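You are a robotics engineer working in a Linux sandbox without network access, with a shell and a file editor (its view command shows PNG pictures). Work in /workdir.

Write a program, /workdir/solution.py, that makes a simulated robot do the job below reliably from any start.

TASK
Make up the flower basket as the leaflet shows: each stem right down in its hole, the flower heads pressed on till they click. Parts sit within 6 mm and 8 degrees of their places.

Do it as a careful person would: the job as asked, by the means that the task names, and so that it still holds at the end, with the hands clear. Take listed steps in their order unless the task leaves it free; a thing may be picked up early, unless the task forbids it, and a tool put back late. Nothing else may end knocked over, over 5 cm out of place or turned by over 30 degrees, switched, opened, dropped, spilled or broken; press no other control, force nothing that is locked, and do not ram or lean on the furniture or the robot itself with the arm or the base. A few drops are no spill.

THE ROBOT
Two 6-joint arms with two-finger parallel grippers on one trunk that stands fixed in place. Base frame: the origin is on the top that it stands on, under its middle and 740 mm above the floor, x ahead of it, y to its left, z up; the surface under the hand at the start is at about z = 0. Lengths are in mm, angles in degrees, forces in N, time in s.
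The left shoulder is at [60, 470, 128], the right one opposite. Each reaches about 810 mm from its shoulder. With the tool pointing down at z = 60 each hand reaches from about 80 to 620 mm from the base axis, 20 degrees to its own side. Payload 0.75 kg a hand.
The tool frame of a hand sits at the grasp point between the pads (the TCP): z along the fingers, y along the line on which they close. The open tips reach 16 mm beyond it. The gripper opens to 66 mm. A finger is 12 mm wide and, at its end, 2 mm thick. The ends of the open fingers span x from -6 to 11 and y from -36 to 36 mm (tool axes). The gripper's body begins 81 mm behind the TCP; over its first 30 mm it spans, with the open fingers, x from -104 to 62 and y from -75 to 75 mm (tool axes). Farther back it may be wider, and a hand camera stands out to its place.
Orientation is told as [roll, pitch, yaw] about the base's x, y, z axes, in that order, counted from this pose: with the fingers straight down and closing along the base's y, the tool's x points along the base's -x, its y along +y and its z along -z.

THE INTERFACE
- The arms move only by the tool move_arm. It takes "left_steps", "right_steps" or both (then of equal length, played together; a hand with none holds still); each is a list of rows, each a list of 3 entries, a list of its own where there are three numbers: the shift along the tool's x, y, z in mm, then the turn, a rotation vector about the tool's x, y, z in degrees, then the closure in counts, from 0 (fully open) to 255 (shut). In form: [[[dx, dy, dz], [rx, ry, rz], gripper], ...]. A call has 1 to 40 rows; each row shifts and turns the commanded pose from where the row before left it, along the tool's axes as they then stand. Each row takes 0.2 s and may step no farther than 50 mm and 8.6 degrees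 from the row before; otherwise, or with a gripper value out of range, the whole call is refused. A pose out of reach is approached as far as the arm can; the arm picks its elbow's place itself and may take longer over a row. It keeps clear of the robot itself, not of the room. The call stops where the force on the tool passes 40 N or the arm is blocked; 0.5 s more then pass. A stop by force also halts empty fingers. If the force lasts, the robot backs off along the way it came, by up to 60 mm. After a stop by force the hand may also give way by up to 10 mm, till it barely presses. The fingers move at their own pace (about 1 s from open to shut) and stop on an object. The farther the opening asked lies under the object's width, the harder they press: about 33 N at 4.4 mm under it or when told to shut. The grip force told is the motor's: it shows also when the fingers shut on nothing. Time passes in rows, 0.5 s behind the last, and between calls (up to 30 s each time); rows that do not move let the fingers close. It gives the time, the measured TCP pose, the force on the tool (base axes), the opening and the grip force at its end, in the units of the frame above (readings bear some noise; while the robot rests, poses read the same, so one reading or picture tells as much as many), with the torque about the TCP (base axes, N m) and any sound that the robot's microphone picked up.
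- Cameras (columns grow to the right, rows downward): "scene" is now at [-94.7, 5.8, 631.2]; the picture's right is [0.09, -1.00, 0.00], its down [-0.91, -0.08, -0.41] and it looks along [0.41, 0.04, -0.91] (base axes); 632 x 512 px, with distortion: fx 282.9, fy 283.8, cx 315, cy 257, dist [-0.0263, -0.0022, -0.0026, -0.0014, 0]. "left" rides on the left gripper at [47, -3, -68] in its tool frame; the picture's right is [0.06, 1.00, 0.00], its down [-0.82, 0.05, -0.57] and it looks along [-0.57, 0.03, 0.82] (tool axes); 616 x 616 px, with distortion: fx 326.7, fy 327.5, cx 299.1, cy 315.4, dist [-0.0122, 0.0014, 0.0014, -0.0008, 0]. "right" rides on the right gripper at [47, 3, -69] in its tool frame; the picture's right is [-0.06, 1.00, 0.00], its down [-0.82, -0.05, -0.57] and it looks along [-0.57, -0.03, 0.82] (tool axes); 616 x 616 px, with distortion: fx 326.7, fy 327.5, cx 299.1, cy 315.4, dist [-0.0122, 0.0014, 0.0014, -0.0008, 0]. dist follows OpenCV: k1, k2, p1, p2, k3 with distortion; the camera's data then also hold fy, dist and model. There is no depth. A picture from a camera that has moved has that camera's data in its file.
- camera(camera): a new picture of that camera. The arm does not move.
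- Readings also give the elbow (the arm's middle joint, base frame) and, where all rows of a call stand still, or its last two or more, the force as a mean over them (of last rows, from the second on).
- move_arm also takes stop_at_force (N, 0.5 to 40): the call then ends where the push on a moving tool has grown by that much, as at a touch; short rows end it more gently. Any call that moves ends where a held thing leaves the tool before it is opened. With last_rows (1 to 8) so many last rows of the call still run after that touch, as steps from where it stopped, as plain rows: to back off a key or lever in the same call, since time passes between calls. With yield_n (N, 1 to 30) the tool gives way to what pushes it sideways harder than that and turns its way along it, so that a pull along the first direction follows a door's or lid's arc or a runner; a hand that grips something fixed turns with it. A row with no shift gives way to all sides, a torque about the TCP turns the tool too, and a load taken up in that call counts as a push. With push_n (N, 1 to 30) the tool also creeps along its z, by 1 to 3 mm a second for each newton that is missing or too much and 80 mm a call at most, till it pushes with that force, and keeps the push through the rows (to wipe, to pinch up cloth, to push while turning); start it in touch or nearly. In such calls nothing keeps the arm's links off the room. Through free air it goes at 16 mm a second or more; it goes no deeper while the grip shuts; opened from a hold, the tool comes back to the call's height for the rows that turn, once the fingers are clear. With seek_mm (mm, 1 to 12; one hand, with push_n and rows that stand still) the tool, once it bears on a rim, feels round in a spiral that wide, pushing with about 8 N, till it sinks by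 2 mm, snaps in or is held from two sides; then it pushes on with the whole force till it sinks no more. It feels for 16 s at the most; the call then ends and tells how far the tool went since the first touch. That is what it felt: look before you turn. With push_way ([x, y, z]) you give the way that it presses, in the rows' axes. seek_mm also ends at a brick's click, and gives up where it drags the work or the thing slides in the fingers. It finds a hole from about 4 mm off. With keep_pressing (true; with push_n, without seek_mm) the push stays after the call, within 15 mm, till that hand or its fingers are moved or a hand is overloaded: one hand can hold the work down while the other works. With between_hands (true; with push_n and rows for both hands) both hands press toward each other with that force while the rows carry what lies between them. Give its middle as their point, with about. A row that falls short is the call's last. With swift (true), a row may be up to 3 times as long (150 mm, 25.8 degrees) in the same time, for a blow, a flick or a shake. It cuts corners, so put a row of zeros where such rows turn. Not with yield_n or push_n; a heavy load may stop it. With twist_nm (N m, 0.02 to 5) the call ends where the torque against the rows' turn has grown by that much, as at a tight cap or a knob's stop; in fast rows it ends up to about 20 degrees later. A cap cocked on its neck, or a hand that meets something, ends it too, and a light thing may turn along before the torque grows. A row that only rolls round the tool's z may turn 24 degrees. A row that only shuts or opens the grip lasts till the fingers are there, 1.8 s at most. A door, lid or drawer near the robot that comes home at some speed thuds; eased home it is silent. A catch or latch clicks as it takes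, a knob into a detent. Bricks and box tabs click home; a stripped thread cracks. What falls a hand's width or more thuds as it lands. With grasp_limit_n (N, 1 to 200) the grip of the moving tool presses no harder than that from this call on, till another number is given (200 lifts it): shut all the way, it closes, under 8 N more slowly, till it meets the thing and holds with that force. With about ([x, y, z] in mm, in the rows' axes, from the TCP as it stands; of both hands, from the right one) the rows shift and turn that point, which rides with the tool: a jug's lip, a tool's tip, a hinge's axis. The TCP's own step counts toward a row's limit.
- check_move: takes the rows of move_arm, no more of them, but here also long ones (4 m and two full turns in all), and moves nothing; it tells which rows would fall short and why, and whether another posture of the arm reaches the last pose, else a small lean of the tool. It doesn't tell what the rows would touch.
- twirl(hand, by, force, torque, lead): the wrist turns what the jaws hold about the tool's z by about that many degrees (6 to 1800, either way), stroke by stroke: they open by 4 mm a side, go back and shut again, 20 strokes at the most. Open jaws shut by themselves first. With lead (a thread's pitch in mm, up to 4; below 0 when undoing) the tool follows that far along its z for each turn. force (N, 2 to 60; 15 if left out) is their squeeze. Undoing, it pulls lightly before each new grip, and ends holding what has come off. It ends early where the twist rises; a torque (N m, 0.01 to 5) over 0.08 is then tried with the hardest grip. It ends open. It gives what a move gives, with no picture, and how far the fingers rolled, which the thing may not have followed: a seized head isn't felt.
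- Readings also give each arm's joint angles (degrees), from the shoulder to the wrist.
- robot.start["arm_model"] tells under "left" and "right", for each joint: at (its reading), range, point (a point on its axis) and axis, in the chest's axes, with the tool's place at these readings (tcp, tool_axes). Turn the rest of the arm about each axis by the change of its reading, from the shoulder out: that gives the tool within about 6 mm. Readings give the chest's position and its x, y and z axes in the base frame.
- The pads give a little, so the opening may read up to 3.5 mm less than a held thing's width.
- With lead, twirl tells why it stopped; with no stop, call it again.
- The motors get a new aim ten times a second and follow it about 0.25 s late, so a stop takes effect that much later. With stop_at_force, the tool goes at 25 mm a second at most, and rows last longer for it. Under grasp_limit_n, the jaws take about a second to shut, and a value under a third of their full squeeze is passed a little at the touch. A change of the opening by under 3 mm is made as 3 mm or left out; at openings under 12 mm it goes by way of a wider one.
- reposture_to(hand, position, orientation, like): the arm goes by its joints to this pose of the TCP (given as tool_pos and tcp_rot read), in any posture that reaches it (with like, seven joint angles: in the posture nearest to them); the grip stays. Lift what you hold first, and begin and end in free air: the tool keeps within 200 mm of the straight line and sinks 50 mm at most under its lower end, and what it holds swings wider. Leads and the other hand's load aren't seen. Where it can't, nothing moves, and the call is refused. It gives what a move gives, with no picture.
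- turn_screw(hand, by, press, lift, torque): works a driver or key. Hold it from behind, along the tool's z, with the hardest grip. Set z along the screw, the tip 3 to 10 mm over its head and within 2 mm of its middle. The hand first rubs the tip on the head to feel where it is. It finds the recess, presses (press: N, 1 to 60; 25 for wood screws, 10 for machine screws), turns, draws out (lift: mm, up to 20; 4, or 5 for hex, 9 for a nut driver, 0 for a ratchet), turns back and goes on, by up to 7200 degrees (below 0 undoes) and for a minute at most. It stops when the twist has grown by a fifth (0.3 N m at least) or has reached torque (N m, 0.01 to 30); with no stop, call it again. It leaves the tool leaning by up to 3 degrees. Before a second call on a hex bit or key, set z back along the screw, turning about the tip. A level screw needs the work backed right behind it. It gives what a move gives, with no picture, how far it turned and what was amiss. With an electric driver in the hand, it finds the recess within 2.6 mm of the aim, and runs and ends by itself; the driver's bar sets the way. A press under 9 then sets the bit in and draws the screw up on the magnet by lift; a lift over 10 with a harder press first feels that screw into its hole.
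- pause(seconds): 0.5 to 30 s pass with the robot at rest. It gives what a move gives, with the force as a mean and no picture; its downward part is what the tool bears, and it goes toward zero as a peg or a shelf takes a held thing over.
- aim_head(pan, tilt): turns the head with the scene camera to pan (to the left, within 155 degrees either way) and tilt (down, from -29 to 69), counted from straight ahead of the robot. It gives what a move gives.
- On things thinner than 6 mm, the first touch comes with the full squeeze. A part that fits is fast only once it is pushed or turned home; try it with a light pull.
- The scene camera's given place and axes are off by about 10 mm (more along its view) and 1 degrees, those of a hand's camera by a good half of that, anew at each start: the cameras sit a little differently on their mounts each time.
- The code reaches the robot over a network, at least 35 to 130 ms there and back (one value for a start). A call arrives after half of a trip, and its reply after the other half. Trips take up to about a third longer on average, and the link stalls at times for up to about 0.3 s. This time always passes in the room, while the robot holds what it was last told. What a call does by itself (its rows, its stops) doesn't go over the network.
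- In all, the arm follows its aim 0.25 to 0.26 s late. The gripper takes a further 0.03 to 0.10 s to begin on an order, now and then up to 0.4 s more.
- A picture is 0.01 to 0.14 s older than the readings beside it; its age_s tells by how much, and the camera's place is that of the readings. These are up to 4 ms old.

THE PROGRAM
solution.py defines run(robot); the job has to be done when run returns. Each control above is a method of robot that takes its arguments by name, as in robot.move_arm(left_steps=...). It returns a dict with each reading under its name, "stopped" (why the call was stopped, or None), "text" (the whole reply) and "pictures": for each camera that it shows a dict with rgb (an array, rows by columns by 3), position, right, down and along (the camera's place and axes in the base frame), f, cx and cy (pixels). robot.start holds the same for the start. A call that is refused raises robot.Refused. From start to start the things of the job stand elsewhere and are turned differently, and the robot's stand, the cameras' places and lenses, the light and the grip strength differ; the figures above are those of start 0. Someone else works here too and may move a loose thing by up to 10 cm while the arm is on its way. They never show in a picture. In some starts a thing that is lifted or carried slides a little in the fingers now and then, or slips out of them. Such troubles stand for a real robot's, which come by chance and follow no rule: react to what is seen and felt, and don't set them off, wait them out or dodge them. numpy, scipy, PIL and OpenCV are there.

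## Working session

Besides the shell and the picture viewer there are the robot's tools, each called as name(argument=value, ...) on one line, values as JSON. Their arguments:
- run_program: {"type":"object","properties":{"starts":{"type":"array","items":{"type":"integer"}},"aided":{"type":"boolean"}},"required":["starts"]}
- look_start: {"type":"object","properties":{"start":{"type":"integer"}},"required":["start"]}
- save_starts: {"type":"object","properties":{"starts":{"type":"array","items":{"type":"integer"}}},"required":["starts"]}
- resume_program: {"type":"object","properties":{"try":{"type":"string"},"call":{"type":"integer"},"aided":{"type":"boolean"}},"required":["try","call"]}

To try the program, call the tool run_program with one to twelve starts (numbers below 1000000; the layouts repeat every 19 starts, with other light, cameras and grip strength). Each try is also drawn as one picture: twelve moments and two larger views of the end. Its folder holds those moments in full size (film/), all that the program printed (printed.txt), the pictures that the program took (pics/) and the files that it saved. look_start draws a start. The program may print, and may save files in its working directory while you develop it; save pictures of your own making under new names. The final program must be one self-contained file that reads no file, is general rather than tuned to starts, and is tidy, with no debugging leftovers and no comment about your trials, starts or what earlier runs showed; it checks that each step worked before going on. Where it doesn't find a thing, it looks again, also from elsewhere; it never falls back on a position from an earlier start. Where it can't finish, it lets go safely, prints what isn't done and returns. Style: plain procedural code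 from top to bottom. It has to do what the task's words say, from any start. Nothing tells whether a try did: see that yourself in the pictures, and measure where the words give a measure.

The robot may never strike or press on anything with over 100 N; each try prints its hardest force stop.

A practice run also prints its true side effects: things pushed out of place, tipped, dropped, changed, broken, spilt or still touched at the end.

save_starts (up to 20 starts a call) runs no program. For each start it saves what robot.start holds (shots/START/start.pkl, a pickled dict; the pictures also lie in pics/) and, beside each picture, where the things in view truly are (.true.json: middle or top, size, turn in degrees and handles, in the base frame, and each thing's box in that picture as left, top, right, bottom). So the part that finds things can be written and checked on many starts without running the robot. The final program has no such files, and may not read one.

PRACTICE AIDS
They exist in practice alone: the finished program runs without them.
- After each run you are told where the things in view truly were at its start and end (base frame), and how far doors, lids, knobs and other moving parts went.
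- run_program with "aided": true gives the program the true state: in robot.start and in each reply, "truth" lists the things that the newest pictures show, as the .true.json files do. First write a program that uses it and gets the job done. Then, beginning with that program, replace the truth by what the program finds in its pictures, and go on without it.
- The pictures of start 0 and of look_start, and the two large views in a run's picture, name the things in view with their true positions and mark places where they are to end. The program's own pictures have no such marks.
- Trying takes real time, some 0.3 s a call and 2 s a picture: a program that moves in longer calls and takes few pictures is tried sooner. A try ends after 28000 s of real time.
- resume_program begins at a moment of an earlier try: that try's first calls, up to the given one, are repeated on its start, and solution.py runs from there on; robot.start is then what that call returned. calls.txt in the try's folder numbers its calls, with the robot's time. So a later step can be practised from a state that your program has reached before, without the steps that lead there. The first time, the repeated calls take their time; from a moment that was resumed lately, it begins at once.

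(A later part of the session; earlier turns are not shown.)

```bash
cd /workdir && cat src/55_*
```

```text
# ---------------------------------------------------------------- colours

# Each colour is made of stretches in the plane of log(green / red) and log(green / blue): their ends, their width,
# and the most green that they may have as a share of the table's.
COLOURS = {"foam": [(0.21 + 0.34j, 0.25 + 0.41j, 0.10, 9)], "wood": [(-0.22 + 0.29j, -0.31 + 0.43j, 0.09, 9)],
           "blue": [(-0.14j, 0.17 - 0.23j, 0.08, 9)], "yellow": [(-0.12 + 0.62j, -0.16 + 2j, 0.17, 9)],
           "orange": [(-0.75 + 0.85j, -0.8 + 2j, 0.36, 9)], "leaf": [(0.5 + 0.8j, 1 + 1.9j, 0.3, 9)],
           "lime": [(0.17 + 0.7j, 0.36 + 1.3j, 0.22, 9), (0.65j, 0.1 + 1.3j, 0.14, 0.75)],
           "pine": [(0.24 + 0.42j, 0.7 + 0.8j, 0.18, 0.58), (0.65j, 0.3 + 0.8j, 0.25, 0.48)],
           "pale": [(-0.07 + 0.12j, -0.04 + 0.3j, 0.09, 9)], "print": [(0.08 + 0.18j, 0.4 + 0.6j, 0.14, 9)]}


def table_white(view):
    """The table's colour, by which the camera's colour cast and brightness are told. It is the colour that is
    common itself and makes the colours of the basket, the rack and the tray common too."""
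    pixels = project(view, np.transpose(grid(np.arange(120, 440, 12.0), np.arange(-480, 480, 12.0), [0])))
    colours = sample(cv2.blur(view["rgb"].astype(np.float32), (3, 3)), pixels[in_picture(view, pixels)]) + 4
    colours = colours[colours[:, 1] > 0.4 * np.percentile(colours[:, 1], 80)]
    hues = np.log(colours[:, 1:2] / colours[:, ::2]) @ [1, 1j]
    common = [0] + [sum(COLOURS[colour][0][:2]) / 2 for colour in ("foam", "wood", "blue")]
    support = sum(np.sqrt((abs(hues - hues[:, None] - hue) < 0.05).sum(1)) for hue in common)
    return np.median(colours[abs(hues - hues[support.argmax()]) < 0.07], axis=0)


def blank_arms(view, mask):
    for centres, radii in view["arms"]:
        depths = (centres - origin(view["pose"])) @ axis_of(view["pose"])
        for pixel, size in zip(project(view, centres), 1.15 * (radii + 8) * view["focal"][0] / np.maximum(depths, 100)):
            cv2.circle(mask, pixel.round().astype(int).tolist(), int(size), 1, -1)


def tint(view, colour):
    """Map of how well the pixels match a colour, from 0 to 1. "black" is the robot itself."""
    maps = view.setdefault("maps", {})
    if not maps:
        image = cv2.GaussianBlur(view["rgb"].astype(np.float32), (0, 0), 0.7)
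        maps["balanced"] = (image + 4) / WORLD["white"][view["camera"]]
        red, green, blue = cv2.split(maps["balanced"])
        maps["hue"] = np.log(green / red) + 1j * np.log(green / blue)
        maps["black"] = ((green < 0.36) & (abs(maps["hue"]) < 0.25)).astype(np.float32)
        if view["camera"] == "scene":
            blank_arms(view, maps["black"])
    if colour not in maps:
        match = 0
        for start, end, width, brightest in COLOURS[colour]:
            share = ((maps["hue"] - start) / (end - start)).real.clip(0, 1)
            off = abs(maps["hue"] - start - share * (end - start)) / width
            match = np.maximum(match, np.minimum(2 - 1.5 * off, 0.5 + 5 * (brightest - maps["balanced"][..., 1])))
        maps[colour] = (match.clip(0, 1) * (1 - maps["black"])).astype(np.float32)
    return maps[colour]


def votes(view, colour, points):
    """1 where points show a colour, -1 where they do not and 0 where the view cannot tell."""
    key = "votes " + colour
    if key not in view.get("maps", {}):
        image = (2 * tint(view, colour) - 1) * (1 - tint(view, "black")) * (1 - view.get("explained", 0))
        image[[0, -1]] = image[:, [0, -1]] = 0
        view["maps"][key] = image.astype(np.float32)
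    return sample(view["maps"][key], project(view, points))


def jiggled(poses, count, spread, frame):
    """For each pose a row of poses: itself and random steps from it, about a frame that rides with it."""
    steps = WORLD["rng"].normal(size=(count, 6)) * spread * (np.arange(count) > 0)[:, None]
    moves = shift(steps[:, :3]) @ turn(0, steps[:, 3]) @ turn(1, steps[:, 4]) @ turn(2, steps[:, 5])
    return poses[:, None] @ (frame @ moves @ inverse(frame))


def climb(score, poses, spread, frame=np.eye(4), rounds=6):
    """Improves the best of some poses by ever smaller random steps. Returns the best pose and its score."""
    for share in 0.62 ** np.arange(rounds):
        poses = poses[np.argsort(-score(poses))[:8]]
        poses = jiggled(poses, 480 // len(poses), np.multiply(spread, share), frame).reshape(-1, 4, 4)
    scores = score(poses)
    return poses[np.argmax(scores)], scores.max()


# ---------------------------------------------------------------- fitting outlines

def hull_of(view, pose, piece):
    """Corners of a piece that lie on its outline in a view, and their pixels."""
    corners = place(pose, piece["corners"])
    pixels = project(view, corners)
    order = cv2.convexHull(pixels.astype(np.float32), returnPoints=False).ravel()
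    return (corners[order], pixels[order]) if pixels.min() > -900 else (corners[:0], pixels[:0])


def hidden(view, points, things):
    """Which points lie in or behind one of the things or a finger."""
    rays = unit(origin(view["pose"]) - points)
    found = distance_to(things, points[:, None] + rays[:, None] * np.arange(2, 170, 3.0)[:, None], 2.0).min(1) < 0
    for centres, radii in view["arms"]:
        offsets = centres[:2 * len(FINGER_BALLS)] - points[:, None]
        depths = np.clip((offsets * rays[:, None]).sum(-1), 0, 100)
        found |= (norm(offsets - depths[..., None] * rays[:, None]) < radii[:2 * len(FINGER_BALLS)] + 1.5).any(1)
    return found


def outline(view, thing, others):
    """For each piece of a thing: its colour, points on its visible outline and their outward normals."""
    pieces = [piece for piece in SHAPES[thing["kind"]] if piece["colour"]]
    hulls = [hull_of(view, thing["pose"], piece) for piece in pieces]
    for piece, (corners, pixels) in zip(pieces, hulls):
        if len(corners) < 3:
            continue
        sides = np.roll(pixels, -1, 0) - pixels
        marks = np.r_[0, np.cumsum(norm(sides))]
        at = np.arange(0.5, marks[-1], max(2.5, marks[-1] / 70))
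        index = np.searchsorted(marks, at) - 1
        share = (at - marks[index]) / norm(sides[index])
        points = corners[index] + share[:, None] * (np.roll(corners, -1, 0) - corners)[index]
        normals, spots = unit(sides[index])[:, ::-1] * [1, -1], project(view, points)
        free = in_picture(view, spots, 4) & ~hidden(view, points, others)
        for _, other in hulls:
            if other is not pixels and len(other) > 2:
                free &= [cv2.pointPolygonTest(other.astype(np.float32), tuple(spot), True) < -1
                         for spot in spots + 1.5 * normals]
        if free.any():
            yield piece["colour"], points[free], normals[free]


def find_edges(view, colour, spots, normals, reach):
    """Where along the normals a colour ends. Returns the offsets and their worth: 0 where there is no edge and
    NaN where the robot is in the way."""
    offsets = np.arange(-round(reach) - 3, round(reach) + 3.1, 0.5)
    lines = spots[:, None] + normals[:, None] * offsets[:, None]
    match, black = sample(tint(view, colour), lines), sample(tint(view, "black"), lines)
    step = ndimage.correlate1d(match, np.r_[[0.2] * 5, 0, 0, 0, [-0.2] * 5], axis=1, mode="nearest")
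    step *= ndimage.maximum_filter1d(black, 13, axis=1) < 0.9
    step *= in_picture(view, lines, 2)
    best = np.argmax(step * np.exp(-0.4 * (offsets / reach) ** 2), axis=1)
    change = norm(np.gradient(sample(tint(view, "balanced"), lines), axis=1)) ** 2 + 1e-9
    change *= abs(offsets - offsets[best, None]) < 1.6
    worth = step[np.arange(len(best)), best]
    blocked = black[:, abs(offsets) <= 3].max(1) > 0.9
    return change @ offsets / change.sum(1), np.where(worth > 0.35, worth, np.where(blocked, np.nan, 0))


def sightings(view, thing, others, reach):
    """Points of a thing, picture normals, the levels along them at which they are seen, and each one's worth."""
    reach = max(2.5, reach * view["focal"][0] / norm(middle(thing) - origin(view["pose"])))
    for colour, points, normals in outline(view, thing, others):
        spots = project(view, points)
        offsets, worth = find_edges(view, colour, spots, normals, reach)
        yield points, normals, (spots * normals).sum(1) + offsets, worth * EDGE_WEIGHT.get(colour, 1.0)
    if thing["kind"] == "basket":
        if "hole pixels" not in view:
            view["hole pixels"] = hole_pixels(view)
        for hole in place(thing["pose"], empty_holes()):
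            gaps = norm(view["hole pixels"] - project(view, hole))
            if len(gaps) and gaps.min() < reach + 2 and not hidden(view, hole + ring_marks(2.5, 2, 4), others).any():
                yield np.array([hole, hole]), np.eye(2), view["hole pixels"][gaps.argmin()], np.full(2, 4.0)


def empty_holes():
    filled = [part["hole"] for part in WORLD["parts"] if "hole" in part]
    return np.delete(HOLES, filled, axis=0)


EDGE_WEIGHT = {"foam": 0.15, "orange": 0.35, "pale": 0.3}


def fit(priors, views, reach, slack=None, expected=None):
    """Moves things so that their outlines meet the edges in the views, within `reach` mm at first.
    priors: (thing, frame, spread) for each thing; it shifts and turns about that frame, by about its spread.
    slack: for each view the spread of its camera's pose; those cameras are moved too.
    expected: the pose that the first thing's spread counts from, if that is not its present one."""
    movers = list(priors) + [(view, view["pose"], spread) for view, spread in zip(views, slack or [])]
    starts = [mover["pose"] for mover, _, _ in movers]
    spreads = np.concatenate([spread for _, _, spread in movers]) + 1e-4
    values = np.zeros(len(spreads))
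    if expected is not None:
        values[:6] = untwist(inverse(priors[0][1]) @ starts[0] @ inverse(expected) @ priors[0][1])
        starts[0] = expected
    for reach in np.geomspace(reach, 1.2, 4):
        slopes, misses, weights = [np.zeros((0, len(values)))], [[]], [[]]
        for seen, view in enumerate(views, len(priors)):
            for index, (thing, _, _) in enumerate(priors):
                for points, normals, levels, worth in sightings(view, thing, standing_things(thing), reach):
                    level = (project(view, points) * normals).sum(1)
                    pull = np.transpose([(project(view, points + way) * normals).sum(1) - level for way in np.eye(3)])
                    rows = np.zeros((len(points), len(values)))
                    for moved, sign in [(index, 1)] + [(seen, -1)] * bool(slack):
                        frame = movers[moved][1]
                        spin = np.radians(np.cross(points - place(frame, values[6 * moved:6 * moved + 3]), pull))
                        rows[:, 6 * moved:6 * moved + 6] = sign * np.c_[pull @ frame[:3, :3], spin @ frame[:3, :3]]
                    slopes.append(rows), misses.append(levels - level), weights.append(np.nan_to_num(worth))
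        slopes, misses, weights = np.concatenate(slopes), np.concatenate(misses), np.concatenate(weights)
        step = np.zeros(len(values))
        for scale in np.geomspace(2 * reach, 0.6 + 0.3 * reach, 6):
            trust = 0.25 * weights**2 / (1 + ((misses - slopes @ step) / scale) ** 2)
            step = np.linalg.solve(slopes.T @ (slopes * trust[:, None]) + np.diag(spreads**-2.0),
                                   slopes.T @ (trust * misses) - values / spreads**2)
        values += step
        for (mover, frame, _), start, moved in zip(movers, starts, values.reshape(-1, 6)):
            mover["pose"] = frame @ twist(moved) @ inverse(frame) @ start


def agreement(thing, views):
    """Share of a thing's visible outline that the views bear out."""
    good = total = 0
    for view in views:
        scale = view["focal"][0] / norm(middle(thing) - origin(view["pose"]))
        for colour, points, normals in outline(view, thing, standing_things(thing)):
            reach = max(2.5, scale * (4 if colour in ("leaf", "orange", "pale", "foam") else 1.8))
            worth = find_edges(view, colour, project(view, points), normals, reach)[1]
            weight = 0.3 if colour == "pale" else 1
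            good, total = good + weight * (worth > 0).sum(), total + weight * (worth >= 0).sum()
    return good / (total + 6)


# ---------------------------------------------------------------- finding the furniture

def frame_marks(length, depth, height, inset):
    along_x, along_y = np.linspace(-0.45, 0.45, 5) * length, np.linspace(-0.45, 0.45, 4) * depth
    return np.concatenate([np.transpose(grid(along_x, [inset - depth / 2, depth / 2 - inset], [height])),
                           np.transpose(grid([inset - length / 2, length / 2 - inset], along_y, [height]))])


def ring_marks(radius, height, count):
    return place(turn(2, np.arange(count) * 360 / count), [radius, 0, height])


def print_marks(*offsets):
    """Points on the leaflet, at offsets from the middle of each of its drawings."""
    drawings = [(156, 221), (53, 211), (-49, 215), (-151, 211), (155, 121), (53, 121), (-49, 121), (104, 40), (-99, 48)]
    return place(LEAFLET_FACE, [[0, y + across, z + up] for across, up in offsets for y, z in drawings])


# Colour, points that show it and points that do not.
MARKS = {
    "basket": ("foam", np.r_[ring_marks(45, 58, 8), ring_marks(65, 58, 16)],
               np.r_[ring_marks(77, 58, 16), ring_marks(95, 58, 8)]),
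    "rack": ("wood", np.r_[frame_marks(209, 168, 34, 25), frame_marks(209, 168, 34, 6)],
             np.r_[frame_marks(209, 168, 17, -16), frame_marks(209, 168, 17, -30)]),
    "tray": ("blue", np.r_[frame_marks(226, 168, 10, 25), frame_marks(226, 168, 10, 6)],
             np.r_[frame_marks(226, 168, 10, -8), frame_marks(226, 168, 10, -25)]),
    "leaflet": ("print", print_marks((-12, 0), (0, 0), (12, 0)), print_marks((-42, 0), (42, 0), (30, -28))),
}
ON_TABLE = np.array([1, 1, 0, 0, 0, 1.0])


def furniture_score(kind, views, poses, every=1):
    """How much the views look like a piece of furniture at each of the poses, up to 1."""
    colour, inside, outside = MARKS[kind]
    return np.mean([sign * votes(view, colour, place(poses, marks[::every])).mean(-1)
                    for view in views for sign, marks in ((1, inside), (-1, outside))], 0)


def find_furniture(kind, views, near=None, radius=120):
    """Best pose on the table, anywhere or near an earlier pose, and its score."""
    score = partial(furniture_score, kind, views)
    if near is None:
        yaws = [0] if kind == "basket" else np.arange(-36, 37, 6) - 90 * (kind != "leaflet")
        x, y, yaw = grid(np.arange(120, 620, 14.0), np.arange(-440, 441, 14.0), yaws)
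        poses = shift(np.c_[x, y, 0 * x]) @ turn(2, yaw)
    else:
        x, y = grid(*[np.linspace(-radius, radius, 25)] * 2)
        poses = near @ shift(np.c_[x, y, 0 * x])
    poses = poses[np.argsort(-score(poses, 4))[:600]]
    return climb(score, poses, ON_TABLE * [8, 8, 0, 0, 0, 0 if kind == "basket" else 4])


def find_walls(view):
    """Where the table ends at the wall ahead and at the wall on the right."""
    tint(view, "black")
    greenness = view["maps"]["hue"].real.clip(-0.08, 0.02).astype(np.float32)
    steps, walls = np.arange(500, 900, 4.0), []
    for way, across in (([1, 0, 0], np.outer(np.arange(-520, -330, 8), [0, 1, 0])),
                        ([0, -1, 0], np.outer(np.arange(250, 620, 8), [1, 0, 0]))):
        profile = np.median(sample(greenness, project(view, np.outer(steps, way)[:, None] + across)), axis=1)
        walls.append(steps[np.argmin(ndimage.gaussian_filter1d(profile, 3, order=1))])
    return walls[0], -walls[1]


# ---------------------------------------------------------------- finding the parts

# Height along each part's axis and colour of its most telling spot.
MAIN_SPOT = {"leaf sprig": (62, "leaf"), "short stem": (63, "lime"), "long stem": (93, "pine"),
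             "cosmos head": (18, "orange"), "pompom head": (24, "yellow"), "lily": (70, "lime")}
# Where the parts are laid out, in the frame of the rack or the tray.
SLOTS = {"leaf sprig": ("rack", [(82.5, -58), (82.5, 0), (27.5, 58)]), "lily": ("rack", [(-27.5, 58)]),
         "short stem": ("rack", [(-82.5, -58), (-27.5, -58), (27.5, -58)]),
         "long stem": ("rack", [(-82.5, 0), (-27.5, 0), (27.5, 0)]),
         "cosmos head": ("tray", [(-70, -37), (0, -37), (70, -37)]),
         "pompom head": ("tray", [(-70, 37), (0, 37), (70, 37)])}
SLOT_LEVEL = 4.0


def silhouette_probes(kind, slant, count=14):
    """Points just inside and outside each colour of a part that is seen from the x side, at a slant to its axis.
    Returns the points and their weights for each colour."""
    onto = turn(1, slant)[:3, :3]
    pieces = sorted(SHAPES[kind], key=lambda piece: piece["corners"].mean(0) @ onto[:, 2])
    labels = np.zeros((120, 440), np.uint8)
    for label, piece in enumerate(pieces, 1):
        flat = (piece["corners"] @ onto[:, :2] * 2 + [380, 60]).round().astype(np.int32)
        cv2.fillConvexPoly(labels, cv2.convexHull(flat), label)
    outside, nearest = ndimage.distance_transform_edt(labels == 0, return_indices=True)
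    owner, probes = labels[tuple(nearest)], {}
    spans = np.array([[0, 0]] + [piece["profile"][0][[0, -1]] for piece in pieces])
    for colour in dict.fromkeys(piece["colour"] for piece in SHAPES[kind]):
        mine = np.isin(owner, [label for label, piece in enumerate(pieces, 1) if piece["colour"] == colour])
        inside = ndimage.distance_transform_edt(mine & (labels > 0))
        bands = [np.argwhere(band.T) for band in ((inside > 3) & (inside < 8), mine & (outside > 4) & (outside < 9))]
        pixels = np.concatenate([band[np.linspace(0, len(band) - 1, count).astype(int)] if len(band)
                                 else np.zeros((count, 2), int) for band in bands])
        flat = (pixels - [380, 60]) / 2
        heights = np.clip(flat[:, 0] / (onto[2, 0] - 1e-6), *spans[owner[pixels[:, 1], pixels[:, 0]]].T)
        weights = np.repeat([len(bands[0]), -0.5 * len(bands[1])], count) * EDGE_WEIGHT.get(colour, 1.0)
        probes[colour] = np.c_[flat, heights * onto[2, 2]] @ onto.T, weights
    return probes


@lru_cache(maxsize=None)
def probe_table(kind):
    """The probes of a part for slants in steps of 6 degrees."""
    rows = [silhouette_probes(kind, slant) for slant in range(0, 181, 6)]
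    return {colour: [np.array([row[colour][i] for row in rows]) for i in (0, 1)] for colour in rows[0]}


def likeness(kind, poses, views, above=0):
    """How much the views look like a part at each of the poses, up to 1. The part counts from a height on."""
    total, axis = 0, axis_of(poses)
    for view in views:
        back = origin(view["pose"]) - place(poses, MAIN_SPOT[kind][0] * UP)
        side = unit(np.cross(axis, back))
        axes, slant = np.stack([np.cross(side, axis), side, axis], 1), (angle_between(axis, back) / 6 + 0.5).astype(int)
        found = worth = 0
        for colour, (points, weights) in probe_table(kind).items():
            weights = (weights * (points[..., 2] > (above or -99)))[slant]
            found = found + (votes(view, colour, points[slant] @ axes + origin(poses)[:, None]) * weights).sum(1)
            worth = worth + abs(weights).sum(1)
        total = total + found / worth
    return total / len(views)


def settle(part, views, frame, spread):
    """Fits a part to views from a rough pose. It may shift and turn about a frame by about the spread.
    Returns how well the views agree with it."""
    kind, start, spread = part["kind"], part["pose"], np.asarray(spread, float)
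    riding, above, main = inverse(start) @ frame, buried(part), MAIN_SPOT[kind][0] * UP

    def score(poses):
        moved = norm(place(poses, main) - place(start, main)) / max(spread[:3])
        bent = angle_between(axis_of(poses), axis_of(start)) / max(spread[3:])
        return likeness(kind, poses, views, above) - 0.02 * (moved**2 + bent**2)

    part["pose"] = climb(score, start[None], spread, riding, rounds=4)[0]
    fit([(part, frame, spread)], views, 3, expected=start)
    return agreement(part, views)


def settle_at_rest(part, views, play=4.0):
    """Fits a part that stands in a hole or rests on something."""
    if buried(part):
        return settle(part, views, part["pose"] @ shift(buried(part) * UP), [play, play, 0.7, 1.2, 1.2, 0])
    frame = shift(place(part["pose"], MAIN_SPOT[part["kind"]][0] * UP))
    return settle(part, views, frame, [1.3 * play, 1.3 * play, 0.8, 1.5, 1.5, 1.5 * play])


def standing_at(kind, pose, views, least_worth=1.0):
    """The part that stands at about a pose, or None."""
    part = {"kind": kind, "pose": pose}
    if distance_to(WORLD["parts"], middle(part)) < 0:
        return None
    for view in views:
        mark_explained(view)
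    worth = settle_at_rest(part, views, 3) + likeness(kind, part["pose"][None], views, buried(part))[0]
    return part if worth > least_worth else None


def mark_explained(view):
    """Blanks out the known parts, so that they are not taken for something else."""
    mask = np.zeros(view["rgb"].shape[:2], np.uint8)
    for part in WORLD["parts"]:
        for piece in SHAPES[part["kind"]]:
            pixels = hull_of(view, part["pose"], piece)[1]
            if len(pixels):
                cv2.fillConvexPoly(mask, pixels.round().astype(np.int32), 1)
    view["explained"] = cv2.dilate(mask, np.ones((5, 5), np.uint8))
    view["maps"] = {key: image for key, image in view.get("maps", {}).items() if not key.startswith("votes")}
    return view


def loose_pixels(view, kind):
    """Pixels of a part's main colour that no known part accounts for."""
    mask = (tint(view, MAIN_SPOT[kind][1]) > 0.8) & (view["explained"] == 0)
    return np.argwhere(ndimage.binary_opening(mask, np.ones((2, 2))))[:, ::-1]


def search(kind, views):
    """A part of a kind, lying any way, that is not yet known; or None."""
    rng, main = WORLD["rng"], MAIN_SPOT[kind][0]
    for view in views:
        mark_explained(view)
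    anchors = []
    for view in views:
        pixels = rng.permutation(loose_pixels(view, kind))[:400]
        anchors += [at_height(view, pixels, height) for height in np.arange(3, 150, 3.0)]
    anchors = np.concatenate(anchors)
    anchors = anchors[~np.isnan(anchors[:, 0])]
    support = sum(votes(view, MAIN_SPOT[kind][1], anchors) for view in views)
    anchors, support = anchors[support > 1.5], support[support > 1.5]
    free = (distance_to(furniture(), anchors) > 0) & (distance_to([WORLD["leaflet"]], anchors) > 7)
    if not free.any():
        return None
    anchors = anchors[free][np.argsort(-support[free] + rng.random(free.sum()))[:500]]

    def score(poses):
        ends = place(poses, np.outer([3, main, LENGTH[kind] - 3], UP))
        room = np.minimum(ends[..., 2], distance_to([WORLD["leaflet"]], ends) - 3)
        return likeness(kind, poses, views) - 0.05 * np.maximum(0, [1, radius_at(kind, main) / 2, 1] - room).sum(1)

    offsets = rng.uniform(10, 130, 20000) if kind == "lily" else rng.normal(main, 5, 20000)
    poses = along(rng.choice(anchors, 20000), rng.normal(size=(20000, 3))) @ shift(-offsets[:, None] * UP)
    scores, found = score(poses), []
    for count, share in ((1000, 1.0), (500, 0.7), (250, 0.5)):
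        rows = jiggled(poses[np.argsort(-scores)[:count]], 16000 // count, share * np.r_[4, 4, 6, 12, 12, 0],
                       shift(main * UP))
        scores = score(rows.reshape(-1, 4, 4)).reshape(count, -1)
        poses, scores = rows[range(count), scores.argmax(1)], scores.max(1)
    for _ in range(4):
        best = poses[np.argmax(scores)]
        same = (norm(origin(poses) - origin(best)) < 25) & (angle_between(axis_of(poses), axis_of(best)) < 45)
        pose = climb(score, poses[same], [2, 2, 6, 6, 6, 0], shift(main * UP))[0]
        part, scores[same] = {"kind": kind, "pose": pose}, -9
        fit([(part, pose @ shift(main * UP), np.array([4, 4, 4, 8, 8, 0]))], views, 3)
        known = np.mean(distance_to(WORLD["parts"], place(part["pose"], part_balls(kind)[:, :3])) < 2) > 0.4
        found.append((agreement(part, views) + score(part["pose"][None])[0] - known, part))
    worth, part = max(found, key=lambda pair: pair[0])
    part["worth"] = worth
    if kind in STEM_OF and angle_between(axis_of(part["pose"]), UP) < 25:
        part["pose"] = shift(place(part["pose"], main * UP) - main * UP)
    return part if worth > 0.85 else None
```

```bash
cd /workdir && cat src/60_* src/70_*
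```

```text
# ---------------------------------------------------------------- room for the arms

def finger_balls():
    """Balls (x, y, z, radius) that fill a finger, with y counted from its pad."""
    balls = []
    for depth in (1.5, 6, 12, 19, 28, 39, 52, 68, 85):
        radius = min(1.2 + 0.205 * depth, 15)
        low, high = max(-2 - 0.32 * depth, -20), min(8.5 + 0.3 * depth, 25)
        balls += [[x, radius + 0.03 * depth, 16 - depth, radius] for x in np.linspace(low + radius, high - radius, 3)]
    return np.array(balls)


FINGER_BALLS = finger_balls()
HAND_BALLS = np.array([[x, y, -96, 24] for x in (-14, 14) for y in (-60, -30, 0, 30, 60)]
                      + [[47, 0, -70, 24], [44, 0, -100, 24], [-86, -14, -99, 26], [-86, 14, -99, 26],
                         [-72, 0, -118, 38], [-40, 0, -122, 36], [0, 0, -132, 44], [0, 0, -165, 44], [0, 0, -200, 50]])
FOREARM_BALLS = np.array([[0, 0, z, 46] for z in np.linspace(0, 250, 6)])
UPPER_ARM_BALLS = np.array([[0, 0, z, 44] for z in (150, 225, 296)])
MAST_RADIUS = 55.0
BASE_RADIUS = 105.0


@lru_cache(maxsize=None)
def part_balls(kind):
    """Balls that fill a part."""
    heights = np.linspace(3, LENGTH[kind] - 3, int(LENGTH[kind] / 6) + 1)
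    balls = [np.r_[point, min(radius, 5)] for height, radius in zip(heights, radius_at(kind, heights))
             for point in ring_marks(radius - min(radius, 5), height, 6 if radius > 6 else 1)]
    return np.array(balls)


def arm_balls(hand, joints, opening, held=None):
    """Middles and radii of balls that fill an arm and what it holds: (kind, pose in the tool frame)."""
    upper, fore, _, tool = arm_frames(hand, joints)
    finger = FINGER_BALLS + [0, opening / 2, 0, 0]
    groups = [(tool, np.r_[finger, finger * [1, -1, 1, 1], HAND_BALLS]),
              (fore, FOREARM_BALLS), (upper, UPPER_ARM_BALLS)]
    if held:
        groups.append((tool @ held[1], part_balls(held[0])))
    return (np.concatenate([place(pose, balls[:, :3]) for pose, balls in groups], -2),
            np.concatenate([balls[:, 3] for _, balls in groups]))


def load_of(hand):
    part = ARM[hand]["holds"]
    return part and (part["kind"], ARM[hand]["in hand"])


def balls_now(hand):
    return arm_balls(hand, ARM[hand]["aim"], ARM[hand]["width"], load_of(hand))


def gap_to_balls(points, radii, balls):
    """Least gap between sets of balls and one other set."""
    centres, sizes = balls
    squares = (points**2).sum(-1)[..., None] - 2 * points @ centres.T + (centres**2).sum(-1)
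    return ((np.sqrt(squares.clip(0)) - sizes).min(-1) - radii).min(-1)


def clearance(hand, joints, opening, things, held=None, other=None, floor=-4.0):
    """Least gap of an arm to the room, the things and the other arm's balls, up to 20 mm; -99 out of reach."""
    joints = np.asarray(joints, float)
    found, valid = np.full(joints.shape[:-1], -99.0), ~np.isnan(joints).any(-1)
    points, radii = arm_balls(hand, joints[valid], opening, held)
    x, y, z = np.moveaxis(points, -1, 0)
    ahead, right = WORLD["walls"]
    room = np.min([z - floor, ahead - 10 - x, 2 * (y - radii - right - 6) + radii, np.hypot(x, y) - MAST_RADIUS,
                   np.maximum(np.hypot(x - 60, abs(y) - 470) - BASE_RADIUS, z - 170)], axis=0)
    gaps = (np.minimum(room, distance_to(things, points, 70.0)) - radii).min(-1)
    if other:
        gaps = np.minimum(gaps, gap_to_balls(points, radii, other) - 12)
    found[valid] = np.minimum(gaps, 20)
    return found


def room_now(hand, joints):
    return clearance(hand, joints, ARM[hand]["width"], standing_things(), load_of(hand), balls_now(OTHER[hand]))


def passable(hand, start, goal, margin):
    """Whether the arm can swing from one posture to another with room to spare."""
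    count = int(abs(goal - start) @ [0.7, 0.6, 0.5, 0.25, 0.3, 0.17]) + 3
    path = np.linspace(start, goal, count)
    tips = origin(tool_at(hand, path))
    chord = np.linspace(tips[0], tips[-1], count)
    if tips[:, 2].min() < chord[:, 2].min() - 40 or norm(tips - chord).max() > 170:
        return False
    gaps = room_now(hand, path)
    gone = np.r_[0, np.cumsum(norm(np.diff(tips, axis=0)))]
    needed = np.minimum(gaps[0] + 0.12 * gone, gaps[-1] + 0.12 * (gone[-1] - gone)) - 1.5
    return (gaps >= np.minimum(needed, margin)).all()


def rest_joints(hand):
    return joints_for(hand, shift([410, -SIDE[hand] * 410, 330]) @ pointing(SIDE[hand] * 10, 15))


def find_route(hand, goal, margin):
    """Postures that lead the arm to a goal, or None."""
    start = ARM[hand]["aim"]
    if passable(hand, start, goal, margin):
        return [goal]
    stops = [rest_joints(hand)]
    for joints in (start, goal, (start + goal) / 2):
        tool = tool_at(hand, joints)
        stops += [joints_for(hand, shift(up * UP) @ tool @ shift(-back * UP), joints)
                  for up, back in ((50, 0), (110, 0), (170, 0), (0, 70), (70, 70), (130, 90))]
    rng = WORLD["rng"]
    strays = start + np.outer(rng.random(60), goal - start)
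    strays += rng.normal([0, 0, -12, 0, 0, 0], [12, 12, 15, 15, 15, 15], strays.shape)
    stops += list(strays[((strays > JOINT_LOW + 12) & (strays < JOINT_HIGH - 12)).all(1) & (abs(strays[:, 4]) > 15)])
    stops = [stop for stop, gap in zip(stops, room_now(hand, stops)) if gap >= margin][:36]
    routes = [[stop] for stop in stops] + [[one, two] for one in stops for two in stops if one is not two]
    known = {}
    for route in sorted(routes, key=lambda route: 40 * len(route) + norm(np.diff([start, *route, goal], axis=0)).sum()):
        legs = [(start, route[0]), (route[-1], goal), *zip(route, route[1:])]
        for one, two in legs:
            if (id(one), id(two)) not in known:
                known[id(one), id(two)] = passable(hand, one, two, margin)
            if not known[id(one), id(two)]:
                break
        else:
            return route + [goal]
    return None


def drive(robot, hand, route):
    for joints in route:
        stopped = swing(robot, hand, joints)
        if stopped:
            raise Trouble("the arm stopped on its way: " + stopped)


def travel(robot, hand, goal, clear_way=True):
    """Takes an arm to a posture through free air. The other arm makes way if it has to."""
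    if abs(goal - ARM[hand]["aim"]).max() < 0.5:
        return
    other = OTHER[hand]
    blocked = gap_to_balls(*arm_balls(hand, goal, ARM[hand]["width"], load_of(hand)), balls_now(other)) < 15
    route = None if blocked else find_route(hand, goal, 16)
    if route is None and clear_way:
        travel(robot, other, rest_joints(other), False)
        route = find_route(hand, goal, 16)
    route = route or find_route(hand, goal, 6)
    if route is None and clear_way:
        travel(robot, hand, rest_joints(hand), False)
        route = find_route(hand, goal, 16) or find_route(hand, goal, 6)
    if route is None:
        raise Trouble("no free way for the arm")
    drive(robot, hand, route)


def travel_to_best(robot, hand, postures, worth):
    """Takes an arm to the best of some postures that it has a free way to. Returns which one that is."""
    for margin in (16, 16, 16, 12, 9, 7, 7):
        best = np.argmax(worth)
        route = find_route(hand, postures[best], margin)
        if route:
            drive(robot, hand, route)
            return best
        worth = worth - 100 * (norm(postures - postures[best]) < 40)
    raise Trouble("no free way for the arm")


# ---------------------------------------------------------------- where to look from

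def aimed(hand, target, heading, slant, distance, above_middle=18.0):
    """Tool poses whose camera sees a target, a little above the picture's middle, along a ray with a heading and a
    slant from straight down."""
    axes = pointing(heading, slant + above_middle - 35)
    ray = axis_of(pointing(heading, slant))
    return shift(target - ray * np.asarray(distance)[..., None] - place(axes, origin(camera_mount(hand)))) @ axes


def free_sight(eyes, targets, things, balls=None):
    """Least gap, up to 8 mm, between the things and the lines of sight from each eye to the targets."""
    rays = unit(eyes[:, None] - targets)
    points = targets[:, None] + rays[:, :, None] * np.arange(14, 150, 4.0)[:, None]
    gaps = distance_to(things, points, 8.0).min((1, 2))
    return np.minimum(gaps, gap_to_balls(points[:, :, ::2], 0, balls).min(1)) if balls else gaps


def viewpoints(hand, target, slants, distances, other=None, floor=0.0):
    """Postures with room to spare from which a hand's camera sees a target, and the camera's places."""
    heading, slant, distance = grid(np.arange(-180, 180, 10.0), slants, distances)
    tools = aimed(hand, target, heading, slant, distance)
    joints = joints_for(hand, tools)
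    good = clearance(hand, joints, FULL_OPENING, standing_things(), load_of(hand), other, floor) > 14
    good &= abs(joints[:, 5]) < 150
    return joints[good], origin(tools @ camera_mount(hand))[good]


def inspect(robot, target, count, distances=(250, 300), floor=160.0):
    """Views of a place from different sides, by the hand that is better placed for it."""
    hands = sorted(SIDE, key=lambda hand: norm(SHOULDER[hand] - target) + 500 * bool(ARM[hand]["holds"]))
    for hand in hands:
        joints, eyes = viewpoints(hand, target, [12, 25, 38], distances, floor=floor)
        if len(joints) > 4 * count:
            break
    if not len(joints):
        return []
    travel(robot, OTHER[hand], rest_joints(OTHER[hand]))
    if ARM[hand]["holds"] is None and ARM[hand]["closure"]:
        set_opening(robot, hand, FULL_OPENING)
    rays, views, things = unit(eyes - target), [], standing_things()
    worth = 2 * np.mean([free_sight(eyes, target + way[None], things) for way in ring_marks(25, 0, 4)], axis=0)
    apart = np.full(len(joints), 42.0)
    for _ in range(count):
        effort = 0.03 * norm(joints - ARM[hand]["aim"]) + 0.03 * norm(eyes - target)
        best = travel_to_best(robot, hand, joints, worth + apart - effort)
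        views.append(look(robot, hand))
        apart = np.minimum(apart, angle_between(rays, rays[best]))
    return views


# ---------------------------------------------------------------- getting to know the table

# Heading from the shoulder's line, slant and distance of the calibration views, with the tool's roll.
CALIBRATION_VIEWS = [(0, 38, 290, 0), (-35, 46, 260, 0), (-30, 34, 215, 15), (0, 30, 210, 0), (30, 38, 215, -15),
                     (25, 50, 230, 0), (0, 46, 195, 0)]


def rest_arms(robot):
    for hand in sorted(SIDE, key=lambda hand: -tool_now(hand)[2, 3]):
        travel(robot, hand, rest_joints(hand))


def rests_on(kind, part):
    """Whether a part stands or lies on a piece of furniture."""
    return distance_to([WORLD[kind]], middle(part) * [1, 1, 0] + 2 * UP) < 0


def carry_along(kind, pose):
    """Gives a piece of furniture a new pose. The parts that rest on it go with it."""
    move = pose @ inverse(WORLD[kind]["pose"])
    for part in WORLD["parts"]:
        if rests_on(kind, part) and all(part is not arm["holds"] for arm in ARM.values()):
            part["pose"] = move @ part["pose"]
    WORLD[kind]["pose"] = pose


def overview(robot):
    """Looks over the table with the arms out of the way, and marks the furniture that is new or moved."""
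    rest_arms(robot)
    WORLD["scene"] = look(robot, "scene")
    for kind in FURNITURE:
        pose, worth = find_furniture(kind, [WORLD["scene"]])
        if kind not in WORLD:
            if worth < 0.4:
                raise Trouble("the " + kind + " is not to be seen")
            WORLD[kind] = {"kind": kind, "pose": pose, "seen": pose, "in doubt": True}
        elif has_moved(kind, [WORLD["scene"]], pose):
            move = shift(origin(pose) - origin(WORLD[kind]["seen"])) if kind == "basket" else \
                pose @ inverse(WORLD[kind]["seen"])
            carry_along(kind, move @ WORLD[kind]["pose"])
            WORLD[kind].update({"seen": pose, "in doubt": True})


def has_moved(kind, views, pose, doubt=1):
    """Whether the views, taken together, speak for a pose rather than the one that the thing was last seen in."""
    seen = WORLD[kind]["seen"]
    gain = len(views) * (furniture_score(kind, views, pose) - furniture_score(kind, views, seen))
    return gain > 0.2 * doubt and norm(origin(pose) - origin(seen)) > 15


def notice_basket_moved(views, doubt):
    views = [mark_explained(dict(view)) for view in views]
    if has_moved("basket", views, find_furniture("basket", views, WORLD["basket"]["seen"])[0], doubt):
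        WORLD["basket"]["in doubt"] = True
        raise Trouble("the basket has been moved")


def calibration_series(robot, hand):
    """Views of the empty basket from several sides."""
    target, views = place(WORLD["basket"]["pose"], HOLES[0]), []
    for heading, slant, distance, roll in CALIBRATION_VIEWS:
        heading = bearing(target - SHOULDER[hand]) + SIDE[hand] * heading
        tools = aimed(hand, target, heading, slant, distance + np.arange(0, 130, 10.0), 21) @ turn(2, roll)
        joints = joints_for(hand, tools)
        floor = 185 if hand == "right" else 110
        roomy = clearance(hand, joints, FULL_OPENING, furniture(), floor=floor) > 12
        if roomy.any():
            travel(robot, hand, joints[np.argmax(roomy)])
            views.append(look(robot, hand))
    travel(robot, hand, rest_joints(hand))
    return views


def calibrate(robot):
    """Finds the joints' offsets and the hand cameras' mounts from the basket's holes and the fingers' outlines."""
    views, outlines, first, WORLD["basket"]["in doubt"] = [], {}, None, False
    for hand in SIDE:
        series = calibration_series(robot, hand)
        outlines[hand] = finger_outline(series)
        for view in series:
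            pixels = hole_pixels(view)
            pose, pairs = match_holes(view, pixels, origin(WORLD["basket"]["pose"]), 7, (0.8, 1.2))
            if len(pairs) >= 6:
                first = pose if first is None else first
                thirds = round(wrap(basket_values(pose)[2] - basket_values(first)[2]) / 120)
                spots, holes = np.transpose(pairs)
                view["holes"] = np.where(holes == 0, 0, (holes - 1) // 3 * 3 + 1 + (holes - 1 + thirds) % 3)
                view["spots"] = pixels[spots]
                views.append(view)
    overview(robot)
    if WORLD["basket"]["in doubt"] or min(sum(view["camera"] == hand for view in views) for hand in SIDE) < 4:
        raise Trouble("the basket's holes were not seen well enough")
    pose, miss = fit_calibration(first, views, outlines)
    for hand in SIDE:
        ARM[hand]["calibration"] *= miss < 0.5
        resync(hand)
    if miss >= 0.5:
        raise Trouble("the cameras could not be calibrated")
    WORLD["basket"]["pose"] = pose


def fit_furniture(kind, views, reach, spread, slack=None):
    """Fits the basket, the rack or the tray to hand views."""
    thing = WORLD[kind]
    before = thing["pose"]
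    fit([(thing, before, spread)], views, reach, slack)
    after, thing["pose"] = thing["pose"], before
    carry_along(kind, after)


def match_basket(views):
    """The basket's pose, turned so that its empty holes and the parts in it match the views best."""
    pose, spots = WORLD["basket"]["pose"], [hole_pixels(view) for view in views]

    def score(poses):
        total = sum(likeness(part["kind"], poses @ inverse(pose) @ part["pose"], views, buried(part))
                    for part in set_parts())
        for view, pixels in zip(views, spots):
            gaps = norm(project(view, place(poses, empty_holes()))[:, :, None] - pixels)
            total = total + (1 - gaps.min(-1, initial=9) / 9).sum(1) / len(views)
        return total

    return climb(score, pose @ turn(2, np.arange(-180, 180, 3.0)), ON_TABLE * 3, rounds=4)[0]


def survey(robot, kind):
    """Looks closely at the basket, the rack or the tray, and at the parts that stand in it. Returns the views."""
    thing = WORLD[kind]
    views = inspect(robot, middle(thing) + 15 * UP, 3 if kind == "rack" else 2, (290, 330), 185)
    pose, worth = find_furniture(kind, views, thing["pose"], 35)
    if worth < 0.2:
        raise Trouble("the " + kind + " is not where it was")
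    carry_along(kind, pose)
    if kind == "basket":
        carry_along(kind, match_basket(views))
    fit_furniture(kind, views, 7, ON_TABLE * 6)
    gather_standing(kind, views)
    thing["in doubt"] = False
    return views


def correct_head(scene):
    """Finds the scene camera's true pose from the furniture that the hands have located."""
    known = [WORLD[kind] for kind in ("basket", "rack", "tray")]
    offset = np.mean([origin(thing["pose"]) - origin(thing["seen"]) for thing in known], 0)
    scene["pose"] = shift(offset) @ scene["pose"]
    fit([(thing, thing["pose"], np.zeros(6)) for thing in known], [scene], 16, [np.r_[12, 12, 16, 1, 1, 1.0]])
    WORLD["head_error"] = inverse(scene["given"]) @ scene["pose"]
    for kind in FURNITURE:
        WORLD[kind]["seen"] = find_furniture(kind, [scene])[0]
    WORLD["leaflet"]["pose"] = WORLD["leaflet"]["seen"]
    WORLD["walls"] = find_walls(scene)


def missing(kind):
    return len(SLOTS[kind][1]) - len(parts_of(kind))


def gather_standing(holder, views):
    """Notes the parts that the views show standing in their slots in the rack or the tray."""
    for kind, (where, slots) in SLOTS.items():
        for x, y in slots * (where == holder):
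            pose = WORLD[where]["pose"] @ shift([x, y, SLOT_LEVEL])
            seen = [view for view in views if in_picture(view, project(view, origin(pose)), 15)]
            part = missing(kind) and len(seen) > 1 and standing_at(kind, pose, seen)
            if part:
                WORLD["parts"].append(part)


def gather_seated(kind, views, near):
    """Notes the parts that the views show standing in their places in the basket, near a point."""
    for hole in open_holes(kind):
        seat = seat_of(kind, hole)
        wanted = views and missing(kind) and norm((origin(seat) - near)[:2]) < 60
        part = wanted and standing_at(kind, seat, views, 0.75)
        if part:
            WORLD["parts"].append(part)


def stray_places(scene, kind):
    """Places where the scene camera sees a part's colour that nothing known accounts for, the largest first."""
    mark_explained(scene)
    mask = (tint(scene, MAIN_SPOT[kind][1]) > 0.6) & (scene["explained"] == 0)
    labels, _ = ndimage.label(ndimage.binary_dilation(mask, iterations=2))
    places = []
    for label in np.argsort(-np.bincount(labels[mask]))[:25]:
        pixels = np.argwhere(mask & (labels == label))[:, ::-1]
        if len(pixels) <= 4:
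            break
        line = np.concatenate([at_height(scene, pixels.mean(0), z) for z in np.arange(260, 9, -5.0)])
        if distance_to([WORLD["leaflet"]], line).min() > 2:
            spot = line[np.argmax((distance_to(furniture(), line) < 10) | (line[:, 2] < 11))]
            if 60 < spot[0] < WORLD["walls"][0] and WORLD["walls"][1] < spot[1] < 640:
                places.append(spot)
    return places


def hiding_places():
    """Places that the scene camera sees badly."""
    return [place(WORLD[kind]["pose"], [x, y, 15]) if kind != "basket" else origin(WORLD[kind]["pose"]) + [x, y, 40]
            for kind, x, y in (("basket", 90, 0), ("rack", 0, 110), ("basket", -20, 0), ("rack", 90, 0),
                               ("rack", -90, 0), ("tray", 0, 0), ("leaflet", 20, -240), ("leaflet", 20, 240))] \
        + [np.array([150.0, y, 15]) for y in (-300, -120, 120, 300)]


def seek(robot, kind, views=(), places=()):
    """Looks for the missing parts of a kind: in views at hand, at given places, where the scene camera sees
    something, and last where it cannot see."""
    tried, hunch = [], views and search(kind, views)
    while missing(kind):
        strays = stray_places(WORLD["scene"], kind)
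        leads = ([middle(hunch)] if hunch else []) + list(places) + strays[:3] + hiding_places() + strays[3:]
        lead = next((lead for lead in leads if all(norm(lead - old) > 35 for old in tried)), None)
        if lead is None:
            return
        tried.append(lead)
        floor = max(150 if missing("lily") else 110, basket_top() + 20)
        views = inspect(robot, lead, 3, (200, 250, 300, 340), floor)
        gather_seated(kind, views, lead)
        hunch = views and missing(kind) and search(kind, views)
        if hunch and hunch["worth"] < 1.55 and norm(middle(hunch) - lead) < 70:
            hunch = search(kind, views[:2] + inspect(robot, middle(hunch), 3, (200, 250, 300), floor))
        if hunch and hunch["worth"] > 1.15 and norm(middle(hunch) - lead) < 70:
            WORLD["parts"].append(hunch)
            hunch = missing(kind) and search(kind, views)


def prepare(robot):
    """Calibrates the cameras and finds the furniture and all the parts."""
    WORLD["white"] = {camera: table_white(make_view(camera, picture))
                      for camera, picture in robot.start["pictures"].items()}
    WORLD["walls"] = 900.0, -580.0
    take_readings(robot.aim_head(pan=0, tilt=62))
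    overview(robot)
    calibrate(robot)
    WORLD["parts"] = []
    views = {kind: survey(robot, kind) for kind in ("tray", "rack")}
    overview(robot)
    if any(WORLD[kind]["in doubt"] for kind in ("basket", "tray", "rack")):
        raise Trouble("something has been moved")
    correct_head(WORLD["scene"])
    for kind in sorted(SLOTS, key=lambda kind: kind != "lily"):
        if missing(kind):
            seek(robot, kind, views[SLOTS[kind][0]])
```

```bash
cd /workdir && cat src/75_*
```

```text
# ---------------------------------------------------------------- where the parts belong

ORDER = ("leaf sprig", "short stem", "long stem", "cosmos head", "pompom head", "lily")
STEM_OF = {"cosmos head": "short stem", "pompom head": "long stem"}
PEG_LENGTH = 7.0
HOLE_BOTTOM, FOAM_TOP = 22.0, 55.0


def engagement(kind):
    """How far a part goes into its hole or onto its peg."""
    return PEG_LENGTH if kind in STEM_OF else FOAM_TOP - HOLE_BOTTOM


def part_at(kind, hole):
    return next((part for part in parts_of(kind) if part.get("hole") == hole), None)


def support_of(kind, hole):
    return part_at(STEM_OF[kind], hole) if kind in STEM_OF else WORLD["basket"]


def seat_of(kind, hole):
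    """Pose of a part that is right home at a hole of the basket, or on the stem in that hole."""
    offset = (LENGTH[STEM_OF[kind]] - PEG_LENGTH) * UP if kind in STEM_OF else np.r_[HOLES[hole, :2], HOLE_BOTTOM]
    return support_of(kind, hole)["pose"] @ shift(offset)


def open_holes(kind):
    return [hole for hole, wanted in enumerate(HOLE_KINDS)
            if wanted == STEM_OF.get(kind, kind) and support_of(kind, hole) and not part_at(kind, hole)]


def loose_parts(kind):
    return [part for part in parts_of(kind) if "hole" not in part]


def at_seat(part, hole):
    pose, spot = inverse(seat_of(part["kind"], hole)) @ part["pose"], MAIN_SPOT[part["kind"]][0] * UP
    miss = place(pose, spot) - spot
    return norm(miss[:2]) < 10 and abs(miss[2]) < 7 and (part["kind"] in STEM_OF or axis_of(pose)[2] > 0.9)


# ---------------------------------------------------------------- choosing grips and ways to put parts down

# For each kind: height of a grip along the part, the part's width there, the least width that the fingers read
# when they hold it there, and the least angle between the fingers and the part's axis.
GRIPS = {"leaf sprig": [(65, 26, 12, 0), (29, 4.8, 1.5, 80), (15, 4.8, 1.5, 60)],
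         "short stem": [(65, 11.6, 8.5, 0), (40, 5.6, 2, 70), (18, 5.6, 2, 50)],
         "long stem": [(95, 11.6, 8.5, 0), (68, 5.6, 2, 70), (22, 5.6, 2, 50)],
         "cosmos head": [(18, 44, 24, 0), (4.5, 15.2, 7, 100)], "pompom head": [(24, 32, 18, 0)],
         "lily": [(155, 38, 8, 0), (122, 5.6, 2, 50), (75, 5.6, 2, 40), (25, 5.6, 2, 40)]}
GRIP_ANGLES = np.r_[-160:-39:20, 0:181:10]
PAD_DEPTHS = (9.0, 12.5)
APPROACH = 55.0
RELEASE_PLAY = 13.0
HOPELESS = -80.0


def passage(hand, tools, opening, things):
    """Joints at the stations of straight moves (tool poses, a row for each move), and a worth for each move:
    its least room, up to 9 mm, less something for a twisted wrist. It is well below zero if the hand would brush
    past something, and hopeless if the move cannot be made."""
    joints = joints_for(hand, tools, joints_for(hand, tools[:, :1]))
    with np.errstate(invalid="ignore"):
        smooth = ((abs(joints[..., 4]) > 15) & (joints[..., 2] > 32) & (abs(joints[..., 5]) < 160)
                  & (abs(joints - joints[:, :1]).max(-1) < 60) & (joints[..., 4] < JOINT_HIGH[4] - 4)).all(1)
    worth = np.full(len(tools), -99.0)
    room = clearance(hand, joints[smooth], opening, things).min(-1)
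    worth[smooth] = (np.select([room > 0, room > -5], [np.minimum(room, 9), 3 * room - 22], -99)
                     - abs(joints[smooth, 0]) @ [0, 0, 0, 0.015, 0, 0.008])
    return joints, worth


def stations(tools, rises, backs=()):
    """Tool poses that are raised, and ones that are drawn back along the fingers."""
    return np.stack([shift(np.multiply.outer(rise, UP)) @ tools for rise in rises]
                    + [tools @ shift(-back * UP) for back in backs], 1)


def sunk_by(tools, opening, spot):
    """How far the fingertips would be in the table or the furniture that lies under a spot."""
    heights = np.arange(0, spot[2], 0.5)
    level = heights[distance_to(furniture(), spot * [1, 1, 0] + np.outer(heights, UP)) <= 0].max(initial=0)
    tips = place(tools, np.transpose(grid([-2.5, 9], [-opening / 2 - 2, opening / 2 + 2], [16])))
    return np.maximum(level + 1 - tips[..., 2].min(-1), 0)


def grip_options(hand, part):
    """Ways to take a part, with the best spin about its axis for each way to hold it."""
    part["pose"] = along(origin(part["pose"]), axis_of(part["pose"]))
    spins = np.arange(0, 360, 12.0)
    angle, depth, spin = grid(GRIP_ANGLES, PAD_DEPTHS, spins)
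    for rank, (height, width, narrowest, least_angle) in enumerate(GRIPS[part["kind"]]):
        grips = shift(height * UP) @ pointing(spin, angle) @ shift(-np.c_[np.full(len(depth), 3), 0 * depth, depth])
        sunk = sunk_by(part["pose"] @ grips, width + 11, place(part["pose"], height * UP))
        tools = shift(np.outer(sunk, UP)) @ part["pose"] @ grips
        grips = inverse(part["pose"]) @ tools
        usable = (angle_between(axis_of(tools), -UP) < 72) & (abs(angle) >= least_angle) & (sunk < 7)
        lifting = passage(hand, stations(tools[usable], (0, 25, 55)), width, standing_things(part))[1]
        for opening in (width + 22, width + 11):
            worth = np.full(len(tools), -99.0)
            coming = passage(hand, stations(tools[usable], [0], (20, APPROACH)), opening, standing_things())[1]
            worth[usable] = np.minimum(coming, lifting + 2)
            worth -= 0.1 * np.maximum(abs(angle - 30) - 5, 0) + 0.5 * (depth - min(PAD_DEPTHS)) + 3 * rank + 0.7 * sunk
            worth -= 0.01 * max(norm(middle(part) - SHOULDER[hand]) - 450, 0)
            for best in np.arange(0, len(worth), len(spins)) + worth.reshape(-1, len(spins)).argmax(1):
                if worth[best] > HOPELESS:
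                    yield {"worth": worth[best], "hand": hand, "part": part, "tool": grips[best], "height": height,
                           "opening": opening, "width": width, "narrowest": narrowest,
                           "hold": (hand, height, angle[best], depth[best])}


def way_to_set(hand, kind, in_hand, width):
    """Best way to bring a held part to a free place in the basket."""
    if not open_holes(kind):
        return {"worth": -99.0, "hole": None}
    hole, spin = grid(open_holes(kind), np.arange(0, 360, 10.0))
    seats = np.repeat([seat_of(kind, hole) for hole in open_holes(kind)], 36, axis=0)
    rise = max(basket_top() + 14 - seats[0, 2, 3], engagement(kind) + 36)
    tools = seats @ turn(2, spin) @ inverse(in_hand)
    joints, worth = passage(hand, stations(tools, (0, rise / 3, 2 * rise / 3, rise), [30]),
                            width + RELEASE_PLAY, standing_things())
    far = norm(origin(seats) - SHOULDER[hand])
    best = np.argmax(worth + 0.04 * far)
    return {"worth": worth[best], "hole": hole[best], "down": joints[best, 0], "above": joints[best, 3]}


def bare_table(points):
    """Which points of the table the last overview shows free of anything."""
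    scene = WORLD["scene"]
    plain = (abs(tint(scene, "hue")) < 0.12) & (tint(scene, "black") == 0)
    return sample(cv2.blur(plain.astype(np.float32), (5, 5)), project(scene, points * [1, 1, 0])) > 0.8


def way_to_lay(hand, kind, in_hand, width):
    """Best way to lay a held part on the table, with its top toward the shoulder if it can be."""
    x, y = grid(np.arange(130, 420, 35.0), -SIDE[hand] * np.arange(-70, 500, 45.0))
    spots = np.c_[x, y, 0 * x]
    around = spots[:, None] + np.r_[ring_marks(25, 5, 6), ring_marks(50, 5, 10)]
    free = np.minimum(distance_to(standing_things(), around, 30.0).min(1), 30 * bare_table(around).all(1))
    spots = spots[np.argsort(-free + 0.04 * abs(norm(spots - SHOULDER[hand]) - 370))[:8]]
    tilts = np.array([0, 50, 75] if kind in STEM_OF else [85, 100, 115, 60, 30])
    spot, heading, tilt, flip = grid(range(len(spots)), np.arange(-180, 180, 30.0), tilts, [0, 180])
    poses = (shift(spots[spot]) @ turn(2, bearing(SHOULDER[hand] - spots[spot]) + heading) @ turn(1, tilt)
             @ turn(2, 90 + flip - bearing(inverse(in_hand)[:3, 1])) @ shift(-LENGTH[kind] / 2 * UP))
    balls = part_balls(kind)
    points = place(poses, balls[:, :3])
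    tools = shift(np.outer(3 - (points[..., 2] - balls[:, 3]).min(1), UP)) @ poses @ inverse(in_hand)
    joints, worth = passage(hand, stations(tools, (0, 45), [30]), width + RELEASE_PLAY, standing_things())
    worth += np.minimum(distance_to(standing_things(), points * [1, 1, 0] + 5 * UP).min(1) - 30, 0)
    worth -= 12 + 4 * WORLD["laid down"] + 0.04 * abs(heading) + 0.1 * spot
    worth -= np.maximum(0.05 * (tilt - tilts[0]), 0.4 * (tilts[0] - tilt))
    best = np.argmax(worth)
    return {"worth": worth[best], "hole": None, "down": joints[best, 0], "above": joints[best, 1]}


def way_to_put(hand, kind, in_hand, width):
    way = way_to_set(hand, kind, in_hand, width)
    return way if way["worth"] > 0 else max(way, way_to_lay(hand, kind, in_hand, width), key=lambda way: way["worth"])


def choose_grip(kind):
    """The grip on a loose part of a kind that is best for both taking it and putting it down.
    A part that lies in the basket comes first, while there is still room to get at it."""
    parts = [part for part in loose_parts(kind) if rests_on("basket", part)] or loose_parts(kind)
    options = [option for part in parts for hand in SIDE for option in grip_options(hand, part)]
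    for option in options:
        option["worth"] -= 3 * option["part"].get("failed", []).count(option["hold"][:3]) ** 2
    best, total, weighed = None, HOPELESS, set()
    for option in sorted(options, key=lambda option: -option["worth"]):
        if option["worth"] + 9 <= total:
            break
        if option["hold"] not in weighed:
            weighed.add(option["hold"])
            way = way_to_put(option["hand"], kind, inverse(option["tool"]), option["width"])
            if option["worth"] + way["worth"] > total:
                best, total = option, option["worth"] + way["worth"]
    if best is None:
        for part in parts:
            forget(part)
        raise Trouble("there is no room to take a " + kind)
    return best
```

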